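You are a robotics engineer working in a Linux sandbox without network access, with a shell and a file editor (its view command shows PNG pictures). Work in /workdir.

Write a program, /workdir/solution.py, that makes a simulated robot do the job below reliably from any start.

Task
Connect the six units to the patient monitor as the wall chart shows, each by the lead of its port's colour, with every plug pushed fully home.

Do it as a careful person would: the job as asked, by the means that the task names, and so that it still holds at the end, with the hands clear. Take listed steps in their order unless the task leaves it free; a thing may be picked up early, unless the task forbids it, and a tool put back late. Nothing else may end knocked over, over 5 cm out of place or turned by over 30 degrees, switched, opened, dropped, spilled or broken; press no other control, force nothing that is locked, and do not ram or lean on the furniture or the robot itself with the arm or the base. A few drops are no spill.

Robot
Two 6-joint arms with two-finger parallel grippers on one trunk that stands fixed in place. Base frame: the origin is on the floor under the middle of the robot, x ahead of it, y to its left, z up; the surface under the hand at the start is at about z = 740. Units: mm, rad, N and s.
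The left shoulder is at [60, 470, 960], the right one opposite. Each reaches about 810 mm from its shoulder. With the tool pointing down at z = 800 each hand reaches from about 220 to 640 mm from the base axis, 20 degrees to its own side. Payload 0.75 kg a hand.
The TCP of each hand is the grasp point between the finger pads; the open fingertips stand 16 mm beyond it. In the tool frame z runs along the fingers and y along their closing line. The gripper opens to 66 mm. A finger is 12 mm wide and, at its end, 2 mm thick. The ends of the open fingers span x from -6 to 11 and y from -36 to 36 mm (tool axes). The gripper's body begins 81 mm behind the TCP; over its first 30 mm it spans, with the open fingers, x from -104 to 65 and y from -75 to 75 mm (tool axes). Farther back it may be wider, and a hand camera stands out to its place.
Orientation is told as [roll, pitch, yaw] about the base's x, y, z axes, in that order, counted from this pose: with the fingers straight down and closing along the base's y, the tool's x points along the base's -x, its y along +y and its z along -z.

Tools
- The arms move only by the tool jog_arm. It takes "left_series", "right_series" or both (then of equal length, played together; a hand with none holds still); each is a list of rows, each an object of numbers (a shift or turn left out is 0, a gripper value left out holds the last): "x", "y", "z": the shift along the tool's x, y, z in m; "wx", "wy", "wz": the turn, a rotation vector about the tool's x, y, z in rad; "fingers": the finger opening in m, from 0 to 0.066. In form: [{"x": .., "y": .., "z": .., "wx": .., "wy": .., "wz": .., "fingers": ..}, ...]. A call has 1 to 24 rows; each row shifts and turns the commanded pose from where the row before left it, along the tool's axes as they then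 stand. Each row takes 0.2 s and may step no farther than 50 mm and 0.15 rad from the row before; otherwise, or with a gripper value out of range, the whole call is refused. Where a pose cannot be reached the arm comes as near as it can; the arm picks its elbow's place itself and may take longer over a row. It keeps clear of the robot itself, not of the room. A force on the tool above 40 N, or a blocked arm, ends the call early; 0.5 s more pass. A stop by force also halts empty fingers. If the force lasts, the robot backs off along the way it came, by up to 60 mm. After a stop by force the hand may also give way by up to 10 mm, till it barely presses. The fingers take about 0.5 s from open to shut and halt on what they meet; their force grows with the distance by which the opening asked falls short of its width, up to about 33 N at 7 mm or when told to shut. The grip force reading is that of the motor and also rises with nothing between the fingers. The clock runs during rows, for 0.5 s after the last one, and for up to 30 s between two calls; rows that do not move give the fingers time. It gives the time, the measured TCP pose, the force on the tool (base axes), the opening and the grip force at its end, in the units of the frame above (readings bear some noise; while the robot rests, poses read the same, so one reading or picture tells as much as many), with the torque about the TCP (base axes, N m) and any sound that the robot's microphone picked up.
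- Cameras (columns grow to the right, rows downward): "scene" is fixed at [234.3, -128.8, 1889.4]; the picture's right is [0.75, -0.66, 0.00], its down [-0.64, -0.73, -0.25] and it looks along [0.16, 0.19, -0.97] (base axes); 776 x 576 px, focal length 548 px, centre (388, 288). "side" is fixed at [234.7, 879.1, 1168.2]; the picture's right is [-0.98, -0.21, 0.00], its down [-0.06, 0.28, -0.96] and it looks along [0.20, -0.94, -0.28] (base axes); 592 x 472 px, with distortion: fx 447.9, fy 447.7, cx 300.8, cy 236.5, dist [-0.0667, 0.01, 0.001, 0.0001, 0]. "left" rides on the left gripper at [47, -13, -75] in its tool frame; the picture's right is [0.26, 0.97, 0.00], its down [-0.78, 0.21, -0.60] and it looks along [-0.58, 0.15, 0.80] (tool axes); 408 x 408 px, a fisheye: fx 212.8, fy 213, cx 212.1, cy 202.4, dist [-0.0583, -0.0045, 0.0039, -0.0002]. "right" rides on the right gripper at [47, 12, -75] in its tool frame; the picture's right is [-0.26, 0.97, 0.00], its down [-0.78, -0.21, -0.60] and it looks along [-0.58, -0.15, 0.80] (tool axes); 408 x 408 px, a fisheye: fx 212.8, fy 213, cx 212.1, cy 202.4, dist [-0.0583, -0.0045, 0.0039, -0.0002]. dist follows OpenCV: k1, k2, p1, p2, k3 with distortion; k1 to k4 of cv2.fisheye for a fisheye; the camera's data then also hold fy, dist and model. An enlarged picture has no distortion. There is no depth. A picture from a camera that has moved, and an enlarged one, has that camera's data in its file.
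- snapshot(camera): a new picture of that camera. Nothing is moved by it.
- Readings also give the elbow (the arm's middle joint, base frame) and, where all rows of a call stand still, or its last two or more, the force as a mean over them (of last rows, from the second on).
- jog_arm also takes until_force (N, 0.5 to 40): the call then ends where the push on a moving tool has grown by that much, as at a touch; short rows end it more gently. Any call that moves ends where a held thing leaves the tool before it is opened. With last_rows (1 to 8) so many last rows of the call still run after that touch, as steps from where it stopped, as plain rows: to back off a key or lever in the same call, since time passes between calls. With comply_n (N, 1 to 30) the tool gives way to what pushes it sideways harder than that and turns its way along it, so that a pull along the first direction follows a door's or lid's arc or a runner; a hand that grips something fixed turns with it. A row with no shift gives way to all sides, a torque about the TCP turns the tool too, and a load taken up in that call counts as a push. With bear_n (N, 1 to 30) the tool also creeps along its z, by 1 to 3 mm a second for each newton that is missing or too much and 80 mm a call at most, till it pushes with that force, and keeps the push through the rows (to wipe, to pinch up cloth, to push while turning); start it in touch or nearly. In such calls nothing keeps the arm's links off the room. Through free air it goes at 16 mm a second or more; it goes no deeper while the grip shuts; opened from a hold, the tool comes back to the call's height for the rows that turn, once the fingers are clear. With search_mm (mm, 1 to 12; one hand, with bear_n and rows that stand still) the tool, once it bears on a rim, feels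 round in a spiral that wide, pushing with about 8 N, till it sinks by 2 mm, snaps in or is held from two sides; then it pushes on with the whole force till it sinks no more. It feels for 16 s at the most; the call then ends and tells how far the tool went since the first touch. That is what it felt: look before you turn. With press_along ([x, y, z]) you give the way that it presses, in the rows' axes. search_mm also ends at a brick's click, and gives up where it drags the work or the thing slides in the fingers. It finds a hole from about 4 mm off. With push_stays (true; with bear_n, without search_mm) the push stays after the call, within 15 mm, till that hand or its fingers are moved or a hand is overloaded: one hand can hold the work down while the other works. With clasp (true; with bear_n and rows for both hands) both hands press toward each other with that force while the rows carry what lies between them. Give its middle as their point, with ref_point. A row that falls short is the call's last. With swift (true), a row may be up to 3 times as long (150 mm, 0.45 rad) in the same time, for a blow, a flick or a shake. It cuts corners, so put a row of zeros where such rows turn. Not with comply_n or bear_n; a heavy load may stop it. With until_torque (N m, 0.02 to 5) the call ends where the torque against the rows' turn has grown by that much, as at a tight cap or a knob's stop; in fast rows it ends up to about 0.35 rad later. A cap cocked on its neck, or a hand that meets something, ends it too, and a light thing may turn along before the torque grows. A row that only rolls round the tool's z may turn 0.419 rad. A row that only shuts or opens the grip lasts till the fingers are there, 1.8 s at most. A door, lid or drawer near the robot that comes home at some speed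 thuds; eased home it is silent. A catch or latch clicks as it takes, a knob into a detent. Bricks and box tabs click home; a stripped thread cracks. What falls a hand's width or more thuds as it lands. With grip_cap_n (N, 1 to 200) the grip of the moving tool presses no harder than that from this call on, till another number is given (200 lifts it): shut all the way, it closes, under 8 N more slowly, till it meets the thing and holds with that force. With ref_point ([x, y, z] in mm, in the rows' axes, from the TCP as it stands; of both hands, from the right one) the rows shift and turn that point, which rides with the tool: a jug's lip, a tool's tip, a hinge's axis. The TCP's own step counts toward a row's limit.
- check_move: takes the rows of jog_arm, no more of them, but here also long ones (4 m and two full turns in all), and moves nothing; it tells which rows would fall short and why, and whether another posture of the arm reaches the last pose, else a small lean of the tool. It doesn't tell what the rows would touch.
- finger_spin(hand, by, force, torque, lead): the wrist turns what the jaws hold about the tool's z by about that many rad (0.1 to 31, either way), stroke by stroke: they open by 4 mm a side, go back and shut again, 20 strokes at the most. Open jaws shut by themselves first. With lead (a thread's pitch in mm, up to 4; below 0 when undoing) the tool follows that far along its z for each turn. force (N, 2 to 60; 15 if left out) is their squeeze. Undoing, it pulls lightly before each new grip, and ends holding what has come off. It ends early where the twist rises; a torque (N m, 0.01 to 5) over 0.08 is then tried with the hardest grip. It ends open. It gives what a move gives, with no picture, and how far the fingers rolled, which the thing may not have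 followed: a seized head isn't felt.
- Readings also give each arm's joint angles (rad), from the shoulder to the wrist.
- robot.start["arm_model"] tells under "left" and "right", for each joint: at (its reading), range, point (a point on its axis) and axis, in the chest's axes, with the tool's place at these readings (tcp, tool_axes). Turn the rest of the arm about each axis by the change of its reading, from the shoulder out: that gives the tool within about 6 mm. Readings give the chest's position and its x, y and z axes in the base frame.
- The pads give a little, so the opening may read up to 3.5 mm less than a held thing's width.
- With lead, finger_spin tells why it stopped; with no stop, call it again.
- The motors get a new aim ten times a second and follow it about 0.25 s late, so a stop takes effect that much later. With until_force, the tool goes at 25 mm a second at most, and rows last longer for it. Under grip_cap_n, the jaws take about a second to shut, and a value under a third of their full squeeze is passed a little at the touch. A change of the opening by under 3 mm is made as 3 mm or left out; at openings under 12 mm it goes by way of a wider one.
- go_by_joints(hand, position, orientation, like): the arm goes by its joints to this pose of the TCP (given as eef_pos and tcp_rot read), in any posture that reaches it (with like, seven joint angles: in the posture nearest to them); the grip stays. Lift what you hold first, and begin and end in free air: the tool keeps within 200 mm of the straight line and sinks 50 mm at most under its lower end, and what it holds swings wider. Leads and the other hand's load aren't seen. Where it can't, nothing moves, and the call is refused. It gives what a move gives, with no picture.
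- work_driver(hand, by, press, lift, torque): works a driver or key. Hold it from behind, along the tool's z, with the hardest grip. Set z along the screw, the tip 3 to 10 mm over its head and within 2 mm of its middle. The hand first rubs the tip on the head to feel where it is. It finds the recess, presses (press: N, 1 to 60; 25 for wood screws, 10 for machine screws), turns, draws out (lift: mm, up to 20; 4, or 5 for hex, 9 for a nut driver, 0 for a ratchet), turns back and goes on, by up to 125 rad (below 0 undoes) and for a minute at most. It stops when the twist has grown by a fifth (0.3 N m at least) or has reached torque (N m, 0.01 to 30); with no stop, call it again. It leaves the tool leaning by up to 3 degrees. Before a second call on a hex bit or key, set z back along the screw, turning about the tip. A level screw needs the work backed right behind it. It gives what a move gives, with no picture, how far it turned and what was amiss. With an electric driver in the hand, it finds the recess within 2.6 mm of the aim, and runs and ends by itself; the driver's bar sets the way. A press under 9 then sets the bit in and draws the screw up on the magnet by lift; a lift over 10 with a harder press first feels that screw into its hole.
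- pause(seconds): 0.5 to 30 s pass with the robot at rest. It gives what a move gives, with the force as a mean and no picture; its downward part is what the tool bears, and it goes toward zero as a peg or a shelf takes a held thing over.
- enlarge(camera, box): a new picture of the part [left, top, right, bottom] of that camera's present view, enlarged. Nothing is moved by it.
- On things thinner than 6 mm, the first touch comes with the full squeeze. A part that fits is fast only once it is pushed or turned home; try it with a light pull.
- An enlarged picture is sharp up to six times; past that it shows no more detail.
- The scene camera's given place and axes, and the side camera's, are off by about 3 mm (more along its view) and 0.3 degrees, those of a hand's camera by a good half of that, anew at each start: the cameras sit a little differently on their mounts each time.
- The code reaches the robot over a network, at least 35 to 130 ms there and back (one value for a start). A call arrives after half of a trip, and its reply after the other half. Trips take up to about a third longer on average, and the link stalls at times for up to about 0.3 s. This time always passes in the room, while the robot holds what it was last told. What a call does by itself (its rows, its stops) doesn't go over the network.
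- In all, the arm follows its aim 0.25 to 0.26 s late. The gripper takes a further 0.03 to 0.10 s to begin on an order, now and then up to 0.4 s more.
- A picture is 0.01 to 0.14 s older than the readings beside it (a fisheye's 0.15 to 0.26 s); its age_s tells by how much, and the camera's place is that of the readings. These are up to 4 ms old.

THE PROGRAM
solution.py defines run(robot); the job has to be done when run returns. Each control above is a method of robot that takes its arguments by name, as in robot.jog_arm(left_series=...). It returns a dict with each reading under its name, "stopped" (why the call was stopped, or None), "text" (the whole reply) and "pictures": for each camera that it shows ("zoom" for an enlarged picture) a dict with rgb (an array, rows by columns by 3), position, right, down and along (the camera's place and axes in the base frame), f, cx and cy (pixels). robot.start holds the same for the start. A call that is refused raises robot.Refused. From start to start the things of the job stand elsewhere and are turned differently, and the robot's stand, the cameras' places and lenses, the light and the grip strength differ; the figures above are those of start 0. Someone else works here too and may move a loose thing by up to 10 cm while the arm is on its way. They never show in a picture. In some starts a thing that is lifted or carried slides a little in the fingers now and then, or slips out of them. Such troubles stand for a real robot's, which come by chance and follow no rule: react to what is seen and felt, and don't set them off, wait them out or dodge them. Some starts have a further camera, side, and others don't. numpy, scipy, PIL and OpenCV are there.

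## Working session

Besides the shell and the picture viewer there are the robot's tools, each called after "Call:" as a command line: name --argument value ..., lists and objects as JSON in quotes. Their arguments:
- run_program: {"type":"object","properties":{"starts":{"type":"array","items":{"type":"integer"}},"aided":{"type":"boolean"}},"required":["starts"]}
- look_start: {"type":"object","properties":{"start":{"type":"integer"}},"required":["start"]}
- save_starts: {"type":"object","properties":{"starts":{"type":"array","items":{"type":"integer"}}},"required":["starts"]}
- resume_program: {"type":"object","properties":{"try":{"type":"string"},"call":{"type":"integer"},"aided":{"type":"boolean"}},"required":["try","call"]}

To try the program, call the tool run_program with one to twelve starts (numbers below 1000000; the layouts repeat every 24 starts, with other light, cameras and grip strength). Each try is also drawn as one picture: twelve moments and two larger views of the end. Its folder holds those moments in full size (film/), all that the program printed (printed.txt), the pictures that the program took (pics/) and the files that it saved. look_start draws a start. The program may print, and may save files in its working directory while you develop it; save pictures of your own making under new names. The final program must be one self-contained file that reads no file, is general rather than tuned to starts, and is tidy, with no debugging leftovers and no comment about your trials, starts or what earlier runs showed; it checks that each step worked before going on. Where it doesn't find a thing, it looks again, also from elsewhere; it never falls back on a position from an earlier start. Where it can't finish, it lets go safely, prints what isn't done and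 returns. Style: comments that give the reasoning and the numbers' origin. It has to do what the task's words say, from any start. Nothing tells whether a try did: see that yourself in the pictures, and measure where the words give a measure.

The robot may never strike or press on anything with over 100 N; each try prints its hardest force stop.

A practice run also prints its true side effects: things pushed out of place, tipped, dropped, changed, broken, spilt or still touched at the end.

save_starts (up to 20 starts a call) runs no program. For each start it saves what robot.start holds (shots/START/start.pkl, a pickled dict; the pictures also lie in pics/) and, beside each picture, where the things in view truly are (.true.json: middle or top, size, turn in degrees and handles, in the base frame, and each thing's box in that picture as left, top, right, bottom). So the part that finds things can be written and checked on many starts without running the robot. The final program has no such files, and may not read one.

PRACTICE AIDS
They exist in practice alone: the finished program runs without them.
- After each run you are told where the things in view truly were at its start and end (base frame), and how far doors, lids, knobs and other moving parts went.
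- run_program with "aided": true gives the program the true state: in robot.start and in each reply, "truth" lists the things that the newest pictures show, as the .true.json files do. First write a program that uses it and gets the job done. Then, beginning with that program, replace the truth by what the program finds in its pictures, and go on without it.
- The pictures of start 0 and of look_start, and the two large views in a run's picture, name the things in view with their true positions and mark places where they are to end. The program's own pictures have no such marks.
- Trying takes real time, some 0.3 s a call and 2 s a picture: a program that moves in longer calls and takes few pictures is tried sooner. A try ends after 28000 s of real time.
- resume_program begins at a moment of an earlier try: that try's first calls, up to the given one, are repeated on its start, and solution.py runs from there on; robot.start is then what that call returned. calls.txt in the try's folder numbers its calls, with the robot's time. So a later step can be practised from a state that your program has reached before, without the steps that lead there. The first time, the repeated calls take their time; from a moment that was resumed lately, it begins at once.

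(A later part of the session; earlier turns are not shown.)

View /workdir/v/a.png

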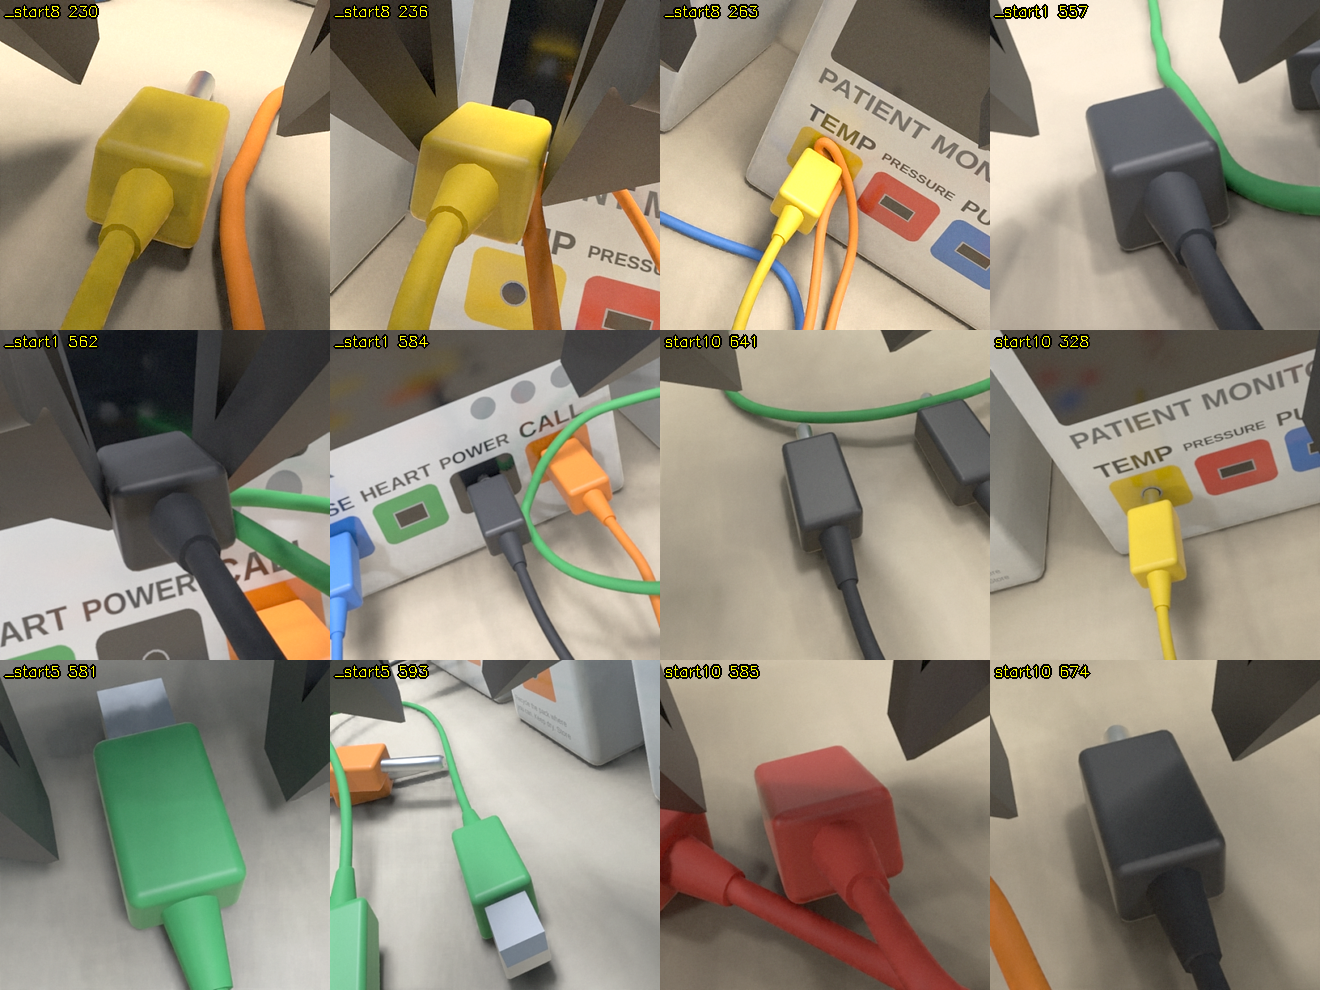

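```bash
cd /workdir && wc -l src/* exp/* && cat src/m1_geom.py
```

```text
   186 src/m1_geom.py
   436 src/m2_vision.py
   232 src/m3_arm.py
   141 src/m4_room.py
   228 src/m5_scene.py
   259 src/m6_ways.py
   301 src/m7_job.py
    31 exp/common.py
     8 exp/e10.py
    14 exp/e11.py
    21 exp/e4.py
     8 exp/e5.py
    11 exp/e6.py
     5 exp/e7.py
    15 exp/e8.py
    10 exp/e9.py
    48 exp/log.py
  1954 total
import collections
import itertools

import cv2
import numpy as np
from scipy.spatial import ConvexHull
from scipy.spatial.transform import Rotation

# ---------------------------------------------------------------- the things
# Sizes are in mm, measured in calibrated pictures. A device's frame lies on its face at the middle of its
# port (of the row of ports, for the monitor), x into the device, z up. A plug's frame lies in the middle of
# its body, x towards the tip.
TABLE = 740.
PORT_HEIGHT = 40.
PLATE = (30., 26.)                  # the coloured plate round each port
ROW = {'yellow': 90., 'red': 54., 'blue': 18., 'green': -18., 'black': -54., 'orange': -90.}  # plates on the monitor
COLOURS = tuple(ROW)
BODY = np.array([14., 9., 7.])      # half sizes of a plug's body
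RELIEF = 12.                        # the cone between body and cable
TIP = {'yellow': 30., 'red': 9., 'blue': 9., 'green': 13., 'black': 9.5, 'orange': 30.}
ROUND = ('yellow', 'black', 'orange')  # these tips go in at any roll


# ---------------------------------------------------------------- poses
def frame(R=np.eye(3), t=(0, 0, 0)):
    T = np.eye(4)
    T[:3, :3], T[:3, 3] = R, t
    return T


def turn(v):
    return cv2.Rodrigues(np.array(v, float))[0]


def turn_of(R):
    return Rotation.from_matrix(R).as_rotvec()


def inv(T):
    return frame(T[:3, :3].T, -T[:3, :3].T @ T[:3, 3])


def apply(T, P):
    return np.asarray(P, float) @ T[:3, :3].T + T[:3, 3]


def norm(v):
    return np.linalg.norm(v, axis=-1)


def unit(v):
    return v / (norm(v)[..., None] + 1e-12)


def wrap(a):
    return (a + np.pi) % (2 * np.pi) - np.pi


def nudge(T, d):
    """T shifted by d[:3] and turned by d[3:], in its own axes."""
    return T @ frame(turn(d[3:]), d[:3])


def offset(A, B):
    """The nudge that takes A to B."""
    D = inv(A) @ B
    return np.r_[D[:3, 3], turn_of(D[:3, :3])]


def adjoint(T):
    """Rewrites a small nudge of the frame T as one of the frame that T is given in."""
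    R = T[:3, :3]
    return np.block([[R, np.cross(T[:3, 3], R.T).T], [np.zeros((3, 3)), R]])


def shifted(T, d):
    return frame(T[:3, :3], T[:3, 3] + d)


def along(T, x, y=0., z=0.):
    return T @ frame(t=[x, y, z])


def upright(p, yaw):
    return frame(turn([0, 0, yaw]), p)


def yaw_of(T):
    return np.arctan2(T[1, 0], T[0, 0])


def roll_of(T):
    return np.arctan2(T[2, 1], T[2, 2])


def rolled(T, angle):
    return T @ frame(turn([angle, 0, 0]))


def level(T):
    return upright(T[:3, 3], yaw_of(T))


def raised(T, height):
    return shifted(T, [0, 0, height])


def lattice(*axes):
    return np.array(list(itertools.product(*axes)), float)


def spread(*sigma):
    return np.diag(np.square(sigma))


# ---------------------------------------------------------------- the arms' geometry
# Link lengths, joint senses and ranges are those of robot.start["arm_model"].
DOWN = np.diag([-1., 1., -1.])
SHOULDER = {'left': np.array([60., 470., 960.]), 'right': np.array([60., -470., 960.])}
SENSE = {'left': np.array([-1., 1., 1., -1., 1., -1.]), 'right': np.ones(6)}
UPPER, FORE, HAND = np.array([59.55, 0., 300.]), 300., 199.75
LOW = np.array([-3.05, -1.81, .04, -3.05, -1.83, -3.05])
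HIGH = np.array([3.05, 1.22, 3.10, 3.05, 2.19, 3.05])


def about(axis, angle):
    """Turns about a coordinate axis, for an array of angles."""
    i, j = (axis + 1) % 3, (axis + 2) % 3
    R = np.zeros(np.shape(angle) + (3, 3))
    R[..., axis, axis] = 1
    R[..., i, i] = R[..., j, j] = np.cos(angle)
    R[..., j, i] = np.sin(angle)
    R[..., i, j] = -R[..., j, i]
    return R


def links(hand, q):
    """For joint angles q[..., 6]: a point on each joint's axis, these axes, the tool's axes and the TCP."""
    upper = about(2, q[..., 0]) @ about(1, q[..., 1])
    fore = upper @ about(1, q[..., 2]) @ about(2, q[..., 3])
    R = fore @ about(1, q[..., 4]) @ about(2, q[..., 5])
    elbow = SHOULDER[hand] + upper @ UPPER
    wrist = elbow + FORE * fore[..., 2]
    zero = 0 * elbow
    points = np.stack([zero + SHOULDER[hand]] * 2 + [elbow] + [wrist] * 3, -2)
    axes = np.stack([zero + [0, 0, 1], upper[..., 1], upper[..., 1], fore[..., 2], fore[..., 1], R[..., 2]], -2)
    return points, axes, R, wrist + HAND * R[..., 2]


def forward(hand, q):
    return frame(*links(hand, q)[2:])


def jacobian(hand, q):
    """The tool's nudge for each radian of each joint."""
    points, axes, R, tcp = links(hand, q)
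    return np.vstack([R.T @ np.cross(axes, tcp - points).T, R.T @ axes.T])


def postures(hand, T):
    """The two elbow-up postures (wrist bent either way) that put the tool at T."""
    w = T[:3, 3] - HAND * T[:3, 2] - SHOULDER[hand]
    upper, lean = norm(UPPER), np.arctan2(UPPER[0], UPPER[2])
    c = (w @ w - upper ** 2 - FORE ** 2) / (2 * upper * FORE)
    if abs(c) > .995:
        return []
    bend, waist = np.arccos(c), np.arctan2(w[1], w[0])
    shoulder = np.arctan2(np.hypot(w[0], w[1]), w[2]) - np.arctan2(FORE * np.sin(bend), upper + FORE * c) - lean
    M = (about(2, waist) @ about(1, shoulder + bend + lean)).T @ T[:3, :3]
    wrist = np.arccos(np.clip(M[2, 2], -1, 1))
    return [np.array([waist, shoulder, bend + lean, np.arctan2(s * M[1, 2], s * M[0, 2]), s * wrist,
                      np.arctan2(s * M[2, 1], -s * M[2, 0])]) for s in (1, -1)]


def nearest(hand, T, q):
    return min((q + wrap(s - q) for s in postures(hand, T)), key=lambda s: np.abs(s - q).sum(), default=None)


def weight_torque(hand, q):
    """N m that gravity puts on each joint, from rough masses (kg) of upper arm, forearm and hand."""
    points, axes, R, tcp = links(hand, q)
    torque = np.zeros(6)
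    for mass, place, joints in ((.8, .3 * points[1] + .7 * points[2], 2), (.75, .47 * points[2] + .53 * points[3], 3),
                                (1., tcp - 110 * R[:, 2] - 10 * R[:, 0], 6)):
        torque[:joints] += (np.cross(place - points, [0, 0, -9.81e-3 * mass]) * axes).sum(1)[:joints]
    return torque
```

```bash
cd /workdir && cat src/m2_vision.py
```

```text
from m1_geom import *

# ---------------------------------------------------------------- pictures
# A finger as two convex pieces in the tool frame, y counted outward from its pad.
FINGER = (np.array([[0, 0, 15], [10, 0, 15.5], [0, 2, 15], [10, 2, 15.5], [-21, 6, -54], [20, 5.5, -37],
                    [23, 20, -38], [-15, 20, -54], [20, 7, -60]]),
          np.array([[x, y, z] for y in (6.5, 34)
                    for x, z in ((20, -37), (28, -43), (32, -54), (28, -81), (-20, -81), (-20, -56))]))
FINGER_PLANES = [ConvexHull(piece).equations for piece in FINGER]
# Hue of each lead in degrees, and how far light and camera may shift it.
HUE = {'red': (4, 11), 'orange': (24, 10), 'yellow': (49, 12), 'green': (130, 35), 'blue': (218, 22)}


def camera_pose(picture):
    axes = np.c_[picture['right'], picture['down'], picture['along']]
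    return frame(Rotation.from_matrix(axes).as_matrix(), picture['position'])


class View:
    """A hand camera's picture, placed by the arm's joints and calibration rather than by the given pose."""

    def __init__(self, picture, arm):
        self.arm, self.readings, self.opening = arm, arm.readings.copy(), arm.opening
        self.rgb = picture['rgb'].astype(np.float32)
        self.size = np.array(self.rgb.shape[1::-1])
        self.f = np.array([picture['f'], picture.get('fy', picture['f'])])
        self.c = np.array([picture['cx'], picture['cy']])
        self.k = picture['dist'] if picture.get('model') == 'fisheye' else None
        self.masks = {}
        self.place()

    def place(self):
        self.tool = forward(self.arm.hand, self.readings + self.arm.offsets)
        self.pose = self.tool @ self.arm.mount
        self.eye = self.pose[:3, 3]

    def bend(self, angle):
        return np.polyval([*self.k[::-1], 1], np.minimum(angle, 1.4) ** 2)

    def project(self, P):
        X = (P - self.eye) @ self.pose[:3, :3]
        if self.k is None:
            return X[..., :2] / np.maximum(X[..., 2:], 1e-3) * self.f + self.c
        angle = np.arctan2(norm(X[..., :2]), X[..., 2])
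        return unit(X[..., :2]) * (angle * self.bend(angle))[..., None] * self.f + self.c

    def rays(self, uv):
        m = (uv - self.c) / self.f
        z = np.ones_like(m[..., :1])
        if self.k is not None:
            angle = radius = norm(m)[..., None]
            for _ in range(6):
                angle = radius / self.bend(angle)
            m, z = unit(m) * np.sin(angle), np.cos(angle)
        return unit(np.concatenate([m, z], -1)) @ self.pose[:3, :3].T

    def on_level(self, uv, z):
        d = self.rays(uv)
        return self.eye + d * (z - self.eye[2]) / np.minimum(d[..., 2:], -1e-3)

    def inside(self, uv, margin=0):
        """Within the picture and within the lens's circle, which ends 1 rad off the axis."""
        radius = norm((uv - self.c) / self.f)
        return ((uv >= margin) & (uv <= self.size - 1 - margin)).all(-1) & (radius < (1.5 if self.k is None else .93))

    def behind_fingers(self, uv, margin=2.5):
        d = self.rays(uv) @ self.tool[:3, :3]
        hit = np.zeros(d.shape[:-1], bool)
        for side, planes in itertools.product((-1, 1), FINGER_PLANES):
            eye = self.arm.mount[:3, 3] * [1, side, 1] - [0, self.opening / 2, 0]
            rate = (d * [1, side, 1]) @ planes[:, :3].T
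            t = (margin - planes[:, :3] @ eye - planes[:, 3]) / np.where(np.abs(rate) < 1e-9, 1e-9, rate)
            hit |= np.where(rate < 0, t, 0).max(-1) < np.where(rate > 0, t, 1e9).min(-1)
        return hit

    def sample(self, uv, image):
        flat = np.clip(uv, -9, 9999).astype(np.float32).reshape(-1, uv.shape[-2], 2)
        values = np.concatenate([cv2.remap(image, part, None, cv2.INTER_LINEAR, borderMode=cv2.BORDER_REPLICATE)
                                 for part in np.array_split(flat, len(flat) // 30000 + 1)])
        return values.reshape(uv.shape[:-1] + image.shape[2:])

    def mask(self, colour):
        """How much each pixel looks like the colour, 0 to 1."""
        if colour not in self.masks:
            self.masks[colour] = likeness(self.rgb, colour)
        return self.masks[colour]


def ramp(x, low, high):
    return np.clip((x - low) / (high - low), 0, 1)


def likeness(rgb, colour):
    hsv = cv2.cvtColor(np.ascontiguousarray(rgb, np.float32).reshape(-1, 1, 3), cv2.COLOR_RGB2HSV).reshape(rgb.shape)
    hue, width = HUE[colour]
    off = np.abs((hsv[..., 0] - hue + 180) % 360 - 180) / width
    saturation = hsv[..., 1] * hsv[..., 2] / (hsv[..., 2] + 12)  # grain makes dark pixels look saturated
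    least = .38 if colour in ('orange', 'yellow') else .25       # the table is a pale tint of these two
    return ramp(off, 1.3, .7) * ramp(saturation, least, least + .18)


def pale(rgb):
    return ramp(np.ptp(rgb, axis=-1) / (rgb.max(-1) + 10), .35, .25)


def darker(a, b):
    return ramp(np.log((b.mean(-1) + 8) / (a.mean(-1) + 8)), 0, .45)


def dark_edge(inner, outer):
    return darker(inner, outer) * pale(outer)


def plate_edge(colour):
    if colour == 'black':  # the other plates are dark too, but their channels differ by over 0.3 of the face's white
        return lambda inner, outer: dark_edge(inner, outer) * ramp(np.ptp(inner, axis=-1) / (outer.mean(-1) + 5), .25, .16)
    return lambda inner, outer: (ramp(likeness(inner, colour) - likeness(outer, colour), 0, 1) * pale(outer)
                                 * (outer.mean(-1) > inner.min(-1)))


def plug_edge(colour, faint=False):
    """With faint, any step in brightness counts in part: a held plug is seen against plates of its own colour and
    pads that mirror it, and a black one's glossy top is lighter than the screen."""
    def score(inner, outer):
        step = .6 * ramp(norm(np.log((inner + 20) / (outer + 20))), .05, .25) if faint else 0
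        if colour == 'black':
            clear = np.maximum(darker(inner, outer), 1 - pale(outer))
            return np.maximum(clear, step) * pale(inner) * ramp(inner.mean(-1), 150, 110)
        own = likeness(inner, colour)
        return np.maximum(own - likeness(outer, colour), step * own)
    return score


# ---------------------------------------------------------------- outlines
# An outline is an array of edge points, each with its place, its direction and the way out of the thing.
def stretch(a, b, out, n):
    a, b = np.array(a, float), np.array(b, float)
    s = (np.arange(n)[:, None] + .5) / n
    return np.hstack([a + s * (b - a), np.tile(unit(b - a), (n, 1)), np.tile(out, (n, 1))])


def rectangle(y, z, width, height, corner, n=16):
    a, b = width / 2, height / 2
    return np.vstack([stretch([0, y - a + corner, z + s * b], [0, y + a - corner, z + s * b], [0, 0, s], n)
                      for s in (-1, 1)] +
                     [stretch([0, y + s * a, z - b + corner], [0, y + s * a, z + b - corner], [0, s, 0], n)
                      for s in (-1, 1)])


def circle(middle, axis, radius, step):
    angles, across = np.arange(0, 2 * np.pi, step / radius)[:, None], unit(np.cross(axis, [.1, 1, .2]))
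    out = np.cos(angles) * across + np.sin(angles) * np.cross(axis, across)
    return np.hstack([middle + radius * out, np.cross(axis, out), out])


def crosses_box(eye, P, centre, half):
    """How far along the sight lines from eye (0) through P (1) they enter a box; inf where they miss it."""
    d = P - eye
    d = np.where(np.abs(d) < 1e-9, 1e-9, d)
    a, b = (np.subtract(centre, half) - eye) / d, (np.add(centre, half) - eye) / d
    enter, leave = np.minimum(a, b).max(-1), np.maximum(a, b).min(-1)
    return np.where((enter < leave) & (leave > 0), enter, np.inf)


def body_outline(eye, grazing, rounding=2., step=.8):
    """The silhouette of a plug's body, without the edges of faces that are seen at under grazing rad."""
    parts, inner, e = [], BODY - rounding, np.eye(3)
    for i, sj, sk, side in itertools.product(range(3), (-1, 1), (-1, 1), (-1, 1)):
        j, k = (i + 1) % 3, (i + 2) % 3
        middle = sj * inner[j] * e[j] + sk * inner[k] * e[k]
        v = (eye - middle) * (1 - e[i])
        c = min(rounding / norm(v), 1)
        n = c * unit(v) + side * np.sqrt(1 - c * c) * np.cross(e[i], unit(v))
        facing = max(sj * (eye - middle)[j], sk * (eye - middle)[k]) - rounding
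        if n[j] * sj > 0 and n[k] * sk > 0 and facing > grazing * norm(eye - middle):
            parts.append(stretch(middle + rounding * n - inner[i] * e[i], middle + rounding * n + inner[i] * e[i],
                                 n, int(2 * inner[i] / step)))
    for corner in itertools.product((-1, 1), repeat=3):
        ring = circle(inner * corner, unit(eye - inner * corner), rounding, step)
        parts.append(ring[(ring[:, 6:] * corner > 0).all(1)])
    return np.vstack(parts)


def relief_outline(eye, wide=4.5, narrow=2.8):
    v = eye * [0, 1, 1]
    c = (wide + (wide - narrow) / RELIEF * (eye[0] + BODY[0])) / norm(v)
    if abs(c) >= 1:
        return np.zeros((0, 9))
    normals = [c * unit(v) + s * np.sqrt(1 - c * c) * np.cross([1, 0, 0], unit(v)) for s in (-1, 1)]
    return np.vstack([stretch(wide * n - [BODY[0], 0, 0], narrow * n - [BODY[0] + RELIEF, 0, 0], n, 14)
                      for n in normals])


def plug_model(colour, held=False, grazing=.156):
    """Glossy faces mirror the background where they are seen at under 9 degrees, which shifts their edges.
    A held plug is seen from behind, so its cone lies before the body, and is near enough to show against it."""
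    def parts(eye):
        body, relief = body_outline(eye, grazing), relief_outline(eye)
        body = body[crosses_box(eye, body[:, :3], [-22, 0, 0], [8, 3.5, 3.5]) == np.inf]
        if held:
            foot = circle([-BODY[0], 0, 0], [1, 0, 0], 4.5, .8)
            relief = np.vstack([relief[::2], foot[foot[:, 6:] @ unit(eye * [0, 1, 1]) > 0]])
        else:
            relief = relief[crosses_box(eye, relief[:, :3], [0, 0, 0], BODY + .3) == np.inf]
        return [(np.vstack([body, relief]), plug_edge(colour, held))]
    return parts


def device_model(name):
    """A unit shows its plate; the monitor six plates with round corners, and its screen above them."""
    if name == 'monitor':
        parts = [(rectangle(y, 0, *PLATE, 4.5), plate_edge(colour)) for colour, y in ROW.items()]
        parts.append((rectangle(0, 104.2, 216, 111.8, 6, 30), dark_edge))
    else:
        parts = [(rectangle(0, 0, *PLATE, 1.5, 24), plate_edge(name))]
    return lambda eye: parts


def find_edges(view, T, outline, score, reach):
    """Looks up to reach pixels across an outline for the best edge; gives it to a fraction of a pixel."""
    P = apply(T, outline[:, :3])
    uv = view.project(P)
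    tangent = unit(view.project(P + .1 * outline[:, 3:6] @ T[:3, :3].T) - uv)
    normal = tangent[:, ::-1] * [1, -1]
    normal *= np.sign(((view.project(P + .1 * outline[:, 6:] @ T[:3, :3].T) - uv) * normal).sum(1))[:, None]
    gap = 3  # pixels from an edge to where its blur has ended
    s = np.arange(-reach - gap, reach + gap + 1)
    at = uv[:, None] + s[:, None] * normal[:, None]
    rgb = sum(view.sample(at + k * tangent[:, None], view.rgb) for k in (-1.5, 0, 1.5)) / 3
    inner, outer = rgb[:, :-2 * gap], rgb[:, 2 * gap:]
    good = score(inner, outer) * view.inside(at[:, gap:-gap], gap)
    steep = norm(rgb[:, gap + 1:1 - gap] - rgb[:, gap - 1:-gap - 1]) / (norm(outer - inner) + 5)
    best = (good * np.minimum(steep, 1) * np.exp(-.5 * (s[gap:-gap] / reach) ** 2)).argmax(1)
    i = np.arange(len(outline))
    window = rgb[i[:, None], best[:, None] + np.arange(2 * gap + 1)]
    contrast = window[:, :1] - window[:, -1:]
    covered = ((window - window[:, -1:]) * contrast).sum(-1) / ((contrast ** 2).sum(-1) + 1e-6)
    where = s[best] + np.clip(covered, -.2, 1.2).sum(1) - .5
    return uv + where[:, None] * normal, normal, (good[i, best] > .3) & (steep[i, best] > .25)


class Fit:
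    """A thing's pose from its edges in one view, starting from the belief (T, cov).

    info and pull hold what the picture alone says: the cost of a nudge d is d.info.d / 2 - pull.d.
    share is the part of the edge points in sight that were found where the pose puts them.
    """

    def __init__(self, view, T, cov, model, hidden=None, held=False):
        self.view, self.pose, self.hits, self.share = view, T, 0, 0.
        self.info, self.pull = np.zeros((6, 6)), np.zeros(6)
        prior, reach, rounds = np.linalg.inv(cov), None, 0
        while rounds < 2:
            parts = [part for part in model(apply(inv(self.pose), view.eye)) if len(part[0])]
            if not parts:
                return
            P = np.vstack([outline[:, :3] for outline, _ in parts])
            uv = view.project(apply(self.pose, P))
            seen = view.inside(uv, 3) & (held | ~view.behind_fingers(uv))
            if hidden:
                seen &= ~hidden(view, apply(self.pose, P))
            if seen.sum() < 8:
                return
            if reach is None:
                J = self.slopes(P[seen])[1]
                reach = np.clip(2 * np.median(np.sqrt(np.einsum('nai,ij,naj->n', J, cov, J))), 3, 45)
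            found = [find_edges(view, self.pose, outline, score, round(reach)) for outline, score in parts]
            edges, normals, good = (np.concatenate(column) for column in zip(*found))
            good &= seen
            scale = max(.6, reach / 5)
            for _ in range(4):
                at, J = self.slopes(P[good])
                miss, J = ((at - edges[good]) * normals[good]).sum(1), np.einsum('na,nai->ni', normals[good], J)
                weights = .36 / (scale ** 2 + miss ** 2)  # a point counts as good to a pixel; far ones fade out
                self.info, self.pull = J.T * weights @ J, -J.T * weights @ miss
                step = np.linalg.solve(self.info + prior, self.pull - prior @ offset(T, self.pose))
                self.pose, self.pull = nudge(self.pose, step), self.pull - self.info @ step
            rounds += reach <= 3
            reach = max(3, .6 * reach)
        self.hits = int((np.abs(miss) < max(1., .25 * view.f[0] / norm(view.eye - T[:3, 3]))).sum())
        self.share = self.hits / seen.sum()
        self.debug = (P, edges, normals, good, seen)  # DEV

    def slopes(self, P):
        at = [self.view.project(apply(nudge(self.pose, d), P)) for d in np.vstack([np.zeros(6), 1e-4 * np.eye(6)])]
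        return at[0], np.stack([(a - at[0]) / 1e-4 for a in at[1:]], -1)

    def evidence(self):
        """info and pull, weakened by what the calibration leaves open of the camera's own place."""
        blur = np.linalg.inv(np.eye(6) + self.info @ camera_doubt(self.view, self.pose))
        return blur @ self.info, blur @ self.pull


def camera_doubt(view, T):
    """The calibrated tool pose is good to 0.5 mm and 0.12 degrees: the same doubt for a thing at T."""
    A = adjoint(inv(T) @ view.tool)
    return A @ spread(.5, .5, .5, .002, .002, .002) @ A.T


def find_row(view, height):
    """The monitor's rough pose from the row of plates, even where the camera is degrees off; or None."""
    spots = {}
    for colour in HUE:
        mask = (view.mask(colour) > .5).astype(np.uint8)
        outlines = cv2.findContours(mask, cv2.RETR_EXTERNAL, cv2.CHAIN_APPROX_SIMPLE)[0]
        cv2.drawContours(mask, [o for o in outlines if cv2.contourArea(o) > .6 * cv2.contourArea(cv2.convexHull(o))],
                         -1, 1, -1)
        count, _, stats, centres = cv2.connectedComponentsWithStats(cv2.erode(mask, np.ones((4, 4))))
        if count > 1:
            spots[colour] = view.on_level(centres[1:][np.argsort(-stats[1:, 4])[:12]], height)
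    best, pose = 3., None  # four plates in line are needed
    for a, b in itertools.combinations(spots, 2):
        for p, q in itertools.product(spots[a], spots[b]):
            step = (p - q) / (ROW[a] - ROW[b])
            scale = norm(step)
            if .6 < scale < 1.6 and step[1] > .6 * scale:
                centre = p - ROW[a] * step
                score = sum(max(0, 1 - (norm(spots[c] - centre - ROW[c] * step).min() / (10 * scale)) ** 2)
                            for c in spots)
                if score > best:
                    best, pose = score, upright(view.eye + (centre - view.eye) / scale, np.arctan2(-step[0], step[1]))
    return pose


def find_plate(view, T, colour, xs, ys):
    """A unit's rough pose: the place on a level grid in the frame T that looks most like its plate; or None."""
    places = np.stack(np.meshgrid(xs, ys, [0]), -1).reshape(-1, 3)
    uv = view.project(apply(T, places))
    places = places[view.inside(uv, 10) & ~view.behind_fingers(uv, 0)]
    if not len(places):
        return None
    outline = rectangle(0, 0, *PLATE, 1.5, 3)
    inner, outer = (view.sample(view.project(apply(T, places[:, None] + outline[:, :3] + step * outline[:, 6:])),
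                                view.rgb) for step in (-4, 4))
    score = plate_edge(colour)(inner, outer).mean(1)
    return along(T, *places[score.argmax()]) if score.max() > .4 else None


# Seen from above, a plug's colour fills its body and cone, and lacks at its tip, at its sides and beside the cone.
FILLED = np.vstack([lattice((-9, -3, 3, 9), (-4, 4)), [[-19, 0], [-25, 0]]])
BARE = ([lattice([25], (-6, 0, 6))] + [lattice((-8, 0, 8), [y]) for y in (-18, 18)]
        + [lattice((-28, -22), (-12, 12))])


def find_plugs(view, colour, middle, half, hidden):
    """Rough poses of plugs in a level square round a point, likeliest first."""
    cells = np.arange(-half, half, 1.5)
    P = middle + np.stack(np.meshgrid(cells, cells, [0], indexing='ij'), -1).reshape(len(cells), -1, 3)
    uv = view.project(P)
    rgb, seen = view.sample(uv, view.rgb), view.inside(uv)
    seen[seen] = ~view.behind_fingers(uv[seen], 1) & ~hidden(view, P[seen])
    if colour == 'black':
        # Colourless and, where it is glossy, still a third darker than the brightest surface within 45 mm (the table).
        table = cv2.dilate(cv2.erode(rgb.max(-1), np.ones((11, 11))), np.ones((71, 71))) + 5
        mask = ramp(rgb.max(-1) / table, .75, .5) * ramp(np.ptp(rgb, axis=-1) / table, .16, .1)
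    else:
        mask = likeness(rgb, colour)
    # Shadows, edges and the floor are dark as well, so a black plug must be seen to have the table all round it.
    filled, covered = (cv2.blur(np.float32(np.where(seen, mask, unseen)), (3, 3)) for unseen in (0, colour == 'black'))
    headings, scores = np.radians(np.r_[0:360:10]), []
    for heading in headings:
        def mean(image, zone):
            steps = np.round(zone @ turn([0, 0, heading])[:2, :2].T / 1.5).astype(int)
            return sum(np.roll(image, -step, (0, 1)) for step in steps) / len(zone)
        around = [mean(covered, zone) for zone in BARE]
        scores.append(mean(filled, FILLED) - np.mean(around, 0) - .3 * np.max(around, 0) * (colour == 'black'))
    best, guesses = np.max(scores, 0) * (np.abs(P - middle).max(-1) < half - 15), []
    while best.max() > .5 and len(guesses) < 5:
        i, j = np.unravel_index(best.argmax(), best.shape)
        guesses.append(upright(P[i, j], headings[np.argmax([score[i, j] for score in scores])]))
        SCORES.append(best.max())  # DEV
        best[(np.abs(apply(inv(guesses[-1]), P)) < [30, 14, 1]).all(-1)] = 0
    return guesses


SCORES = []  # DEV


def match_plug(view, model, poses, shifts, tolerance):
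    """Tries a plug's whole silhouette in each pose with each shift; gives the best poses first.

    An edge counts within tolerance mm. How well each place shows one is tabled for 16 directions beforehand.
    """
    middle, score = poses[0][:3, 3], model(view.eye)[0][1]
    gap = max(2., tolerance * view.f[0] / norm(view.eye - middle))
    count = int(2 * (norm(shifts).max() + 30) / tolerance)
    grid = view.project(middle) + gap / 2 * np.stack(np.meshgrid(*[np.arange(-count, count + 1)] * 2), -1)
    smooth, angles = cv2.GaussianBlur(view.rgb, None, gap / 4), np.arange(16) * np.pi / 8
    table = np.array([score(view.sample(grid - step, smooth), view.sample(grid + step, smooth))
                      for step in gap * np.c_[np.cos(angles), np.sin(angles)]], np.float32)
    centres = np.float32((view.project(middle + shifts) - grid[0, 0]) * 2 / gap + .5)
    scales = np.float32(norm(view.eye - middle) / norm(view.eye - middle - shifts))
    ranked = []
    for T in poses:
        outline = model(apply(inv(T), view.eye))[0][0][::2]
        uv, ahead, out = (view.project(apply(T, outline[:, :3] + d)) for d in (0, outline[:, 3:6], outline[:, 6:]))
        normal = (ahead - uv)[:, ::-1] * [1, -1]
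        normal *= np.sign((normal * (out - uv)).sum(1))[:, None]
        cells = centres[:, None] + scales[:, None, None] * np.float32((uv - view.project(middle)) * 2 / gap)
        u, v = np.clip(cells, 0, 2 * count).astype(int).transpose(2, 0, 1)
        direction = np.round(np.arctan2(normal[:, 1], normal[:, 0]) * 8 / np.pi).astype(int)
        scores = (table[direction, v, u] - .3) @ norm(normal)  # long edges count more, missing ones against
        ranked.append((scores.max(), shifted(T, shifts[scores.argmax()])))
    return [T for _, T in sorted(ranked, key=lambda pair: -pair[0])]


def fit_loose(view, colour, guess, hidden):
    """A loose plug near a guess. Most lie flat, but a twisted cable rolls its plug, and may hold it in the air."""
    fit = Fit(view, guess, spread(2.5, 2.5, 1.5, .05, .05, .1), plug_model(colour), hidden)
    if fit.share > .93:
        return fit
    poses = [frame(Rotation.from_euler('xyz', angles + [0, 0, yaw_of(guess)]).as_matrix(), guess[:3, 3])
             for angles in np.radians(lattice(range(-75, 91, 15), range(-20, 21, 10), range(-21, 22, 7)))]
    sight = view.eye - guess[:3, 3]
    shifts = lattice(np.r_[-9:10:1.5], np.r_[-9:10:1.5], (-4, 5, 14)) @ [*view.pose[:3, :2].T, sight / sight[2]]
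    fits = [Fit(view, T, spread(1.5, 1.5, 3, .1, .1, .06), plug_model(colour), hidden)
            for T in match_plug(view, plug_model(colour, grazing=-1), poses, shifts, 1.3)[:6]]
    return max([fit] + fits, key=lambda other: other.share + .06 * (other is fit))


def fit_held(view, colour, held):
    """A held plug: it may have slid along the pads, and the cable's pull pitches it between them."""
    T, pads = view.tool @ held, view.tool[:3, 1]
    poses = [frame(turn(angle * pads) @ T[:3, :3], T[:3, 3]) for angle in np.radians(np.r_[-60:61:2])]
    shifts = lattice(np.r_[-12:13:1.5], (-.5, 0, .5), np.r_[-9:9.1:.5]) @ [T[:3, 0], pads, np.cross(T[:3, 0], pads)]
    fits = [Fit(view, T, spread(1.5, .5, .7, .025, .035, .01), plug_model(colour, True), held=True)
            for T in match_plug(view, plug_model(colour, True, -1), poses, shifts, .5)[:3]]
    return max(fits, key=lambda fit: fit.hits)


def fit_seated(view, colour, seat):
    """A plug in its port, anywhere between home and nearly out."""
    shifts = lattice(np.r_[2:-TIP[colour]:-.5], (-.7, 0, .7), [0]) @ seat[:3, :3].T
    poses = [rolled(seat, angle) for angle in np.radians(np.r_[-90:90:10] if colour in ROUND else [0])]
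    return Fit(view, match_plug(view, plug_model(colour, True, -1), poses, shifts, 1.)[0],
               spread(1.5, .5, .1, .05, .005, .01), plug_model(colour, True))
```

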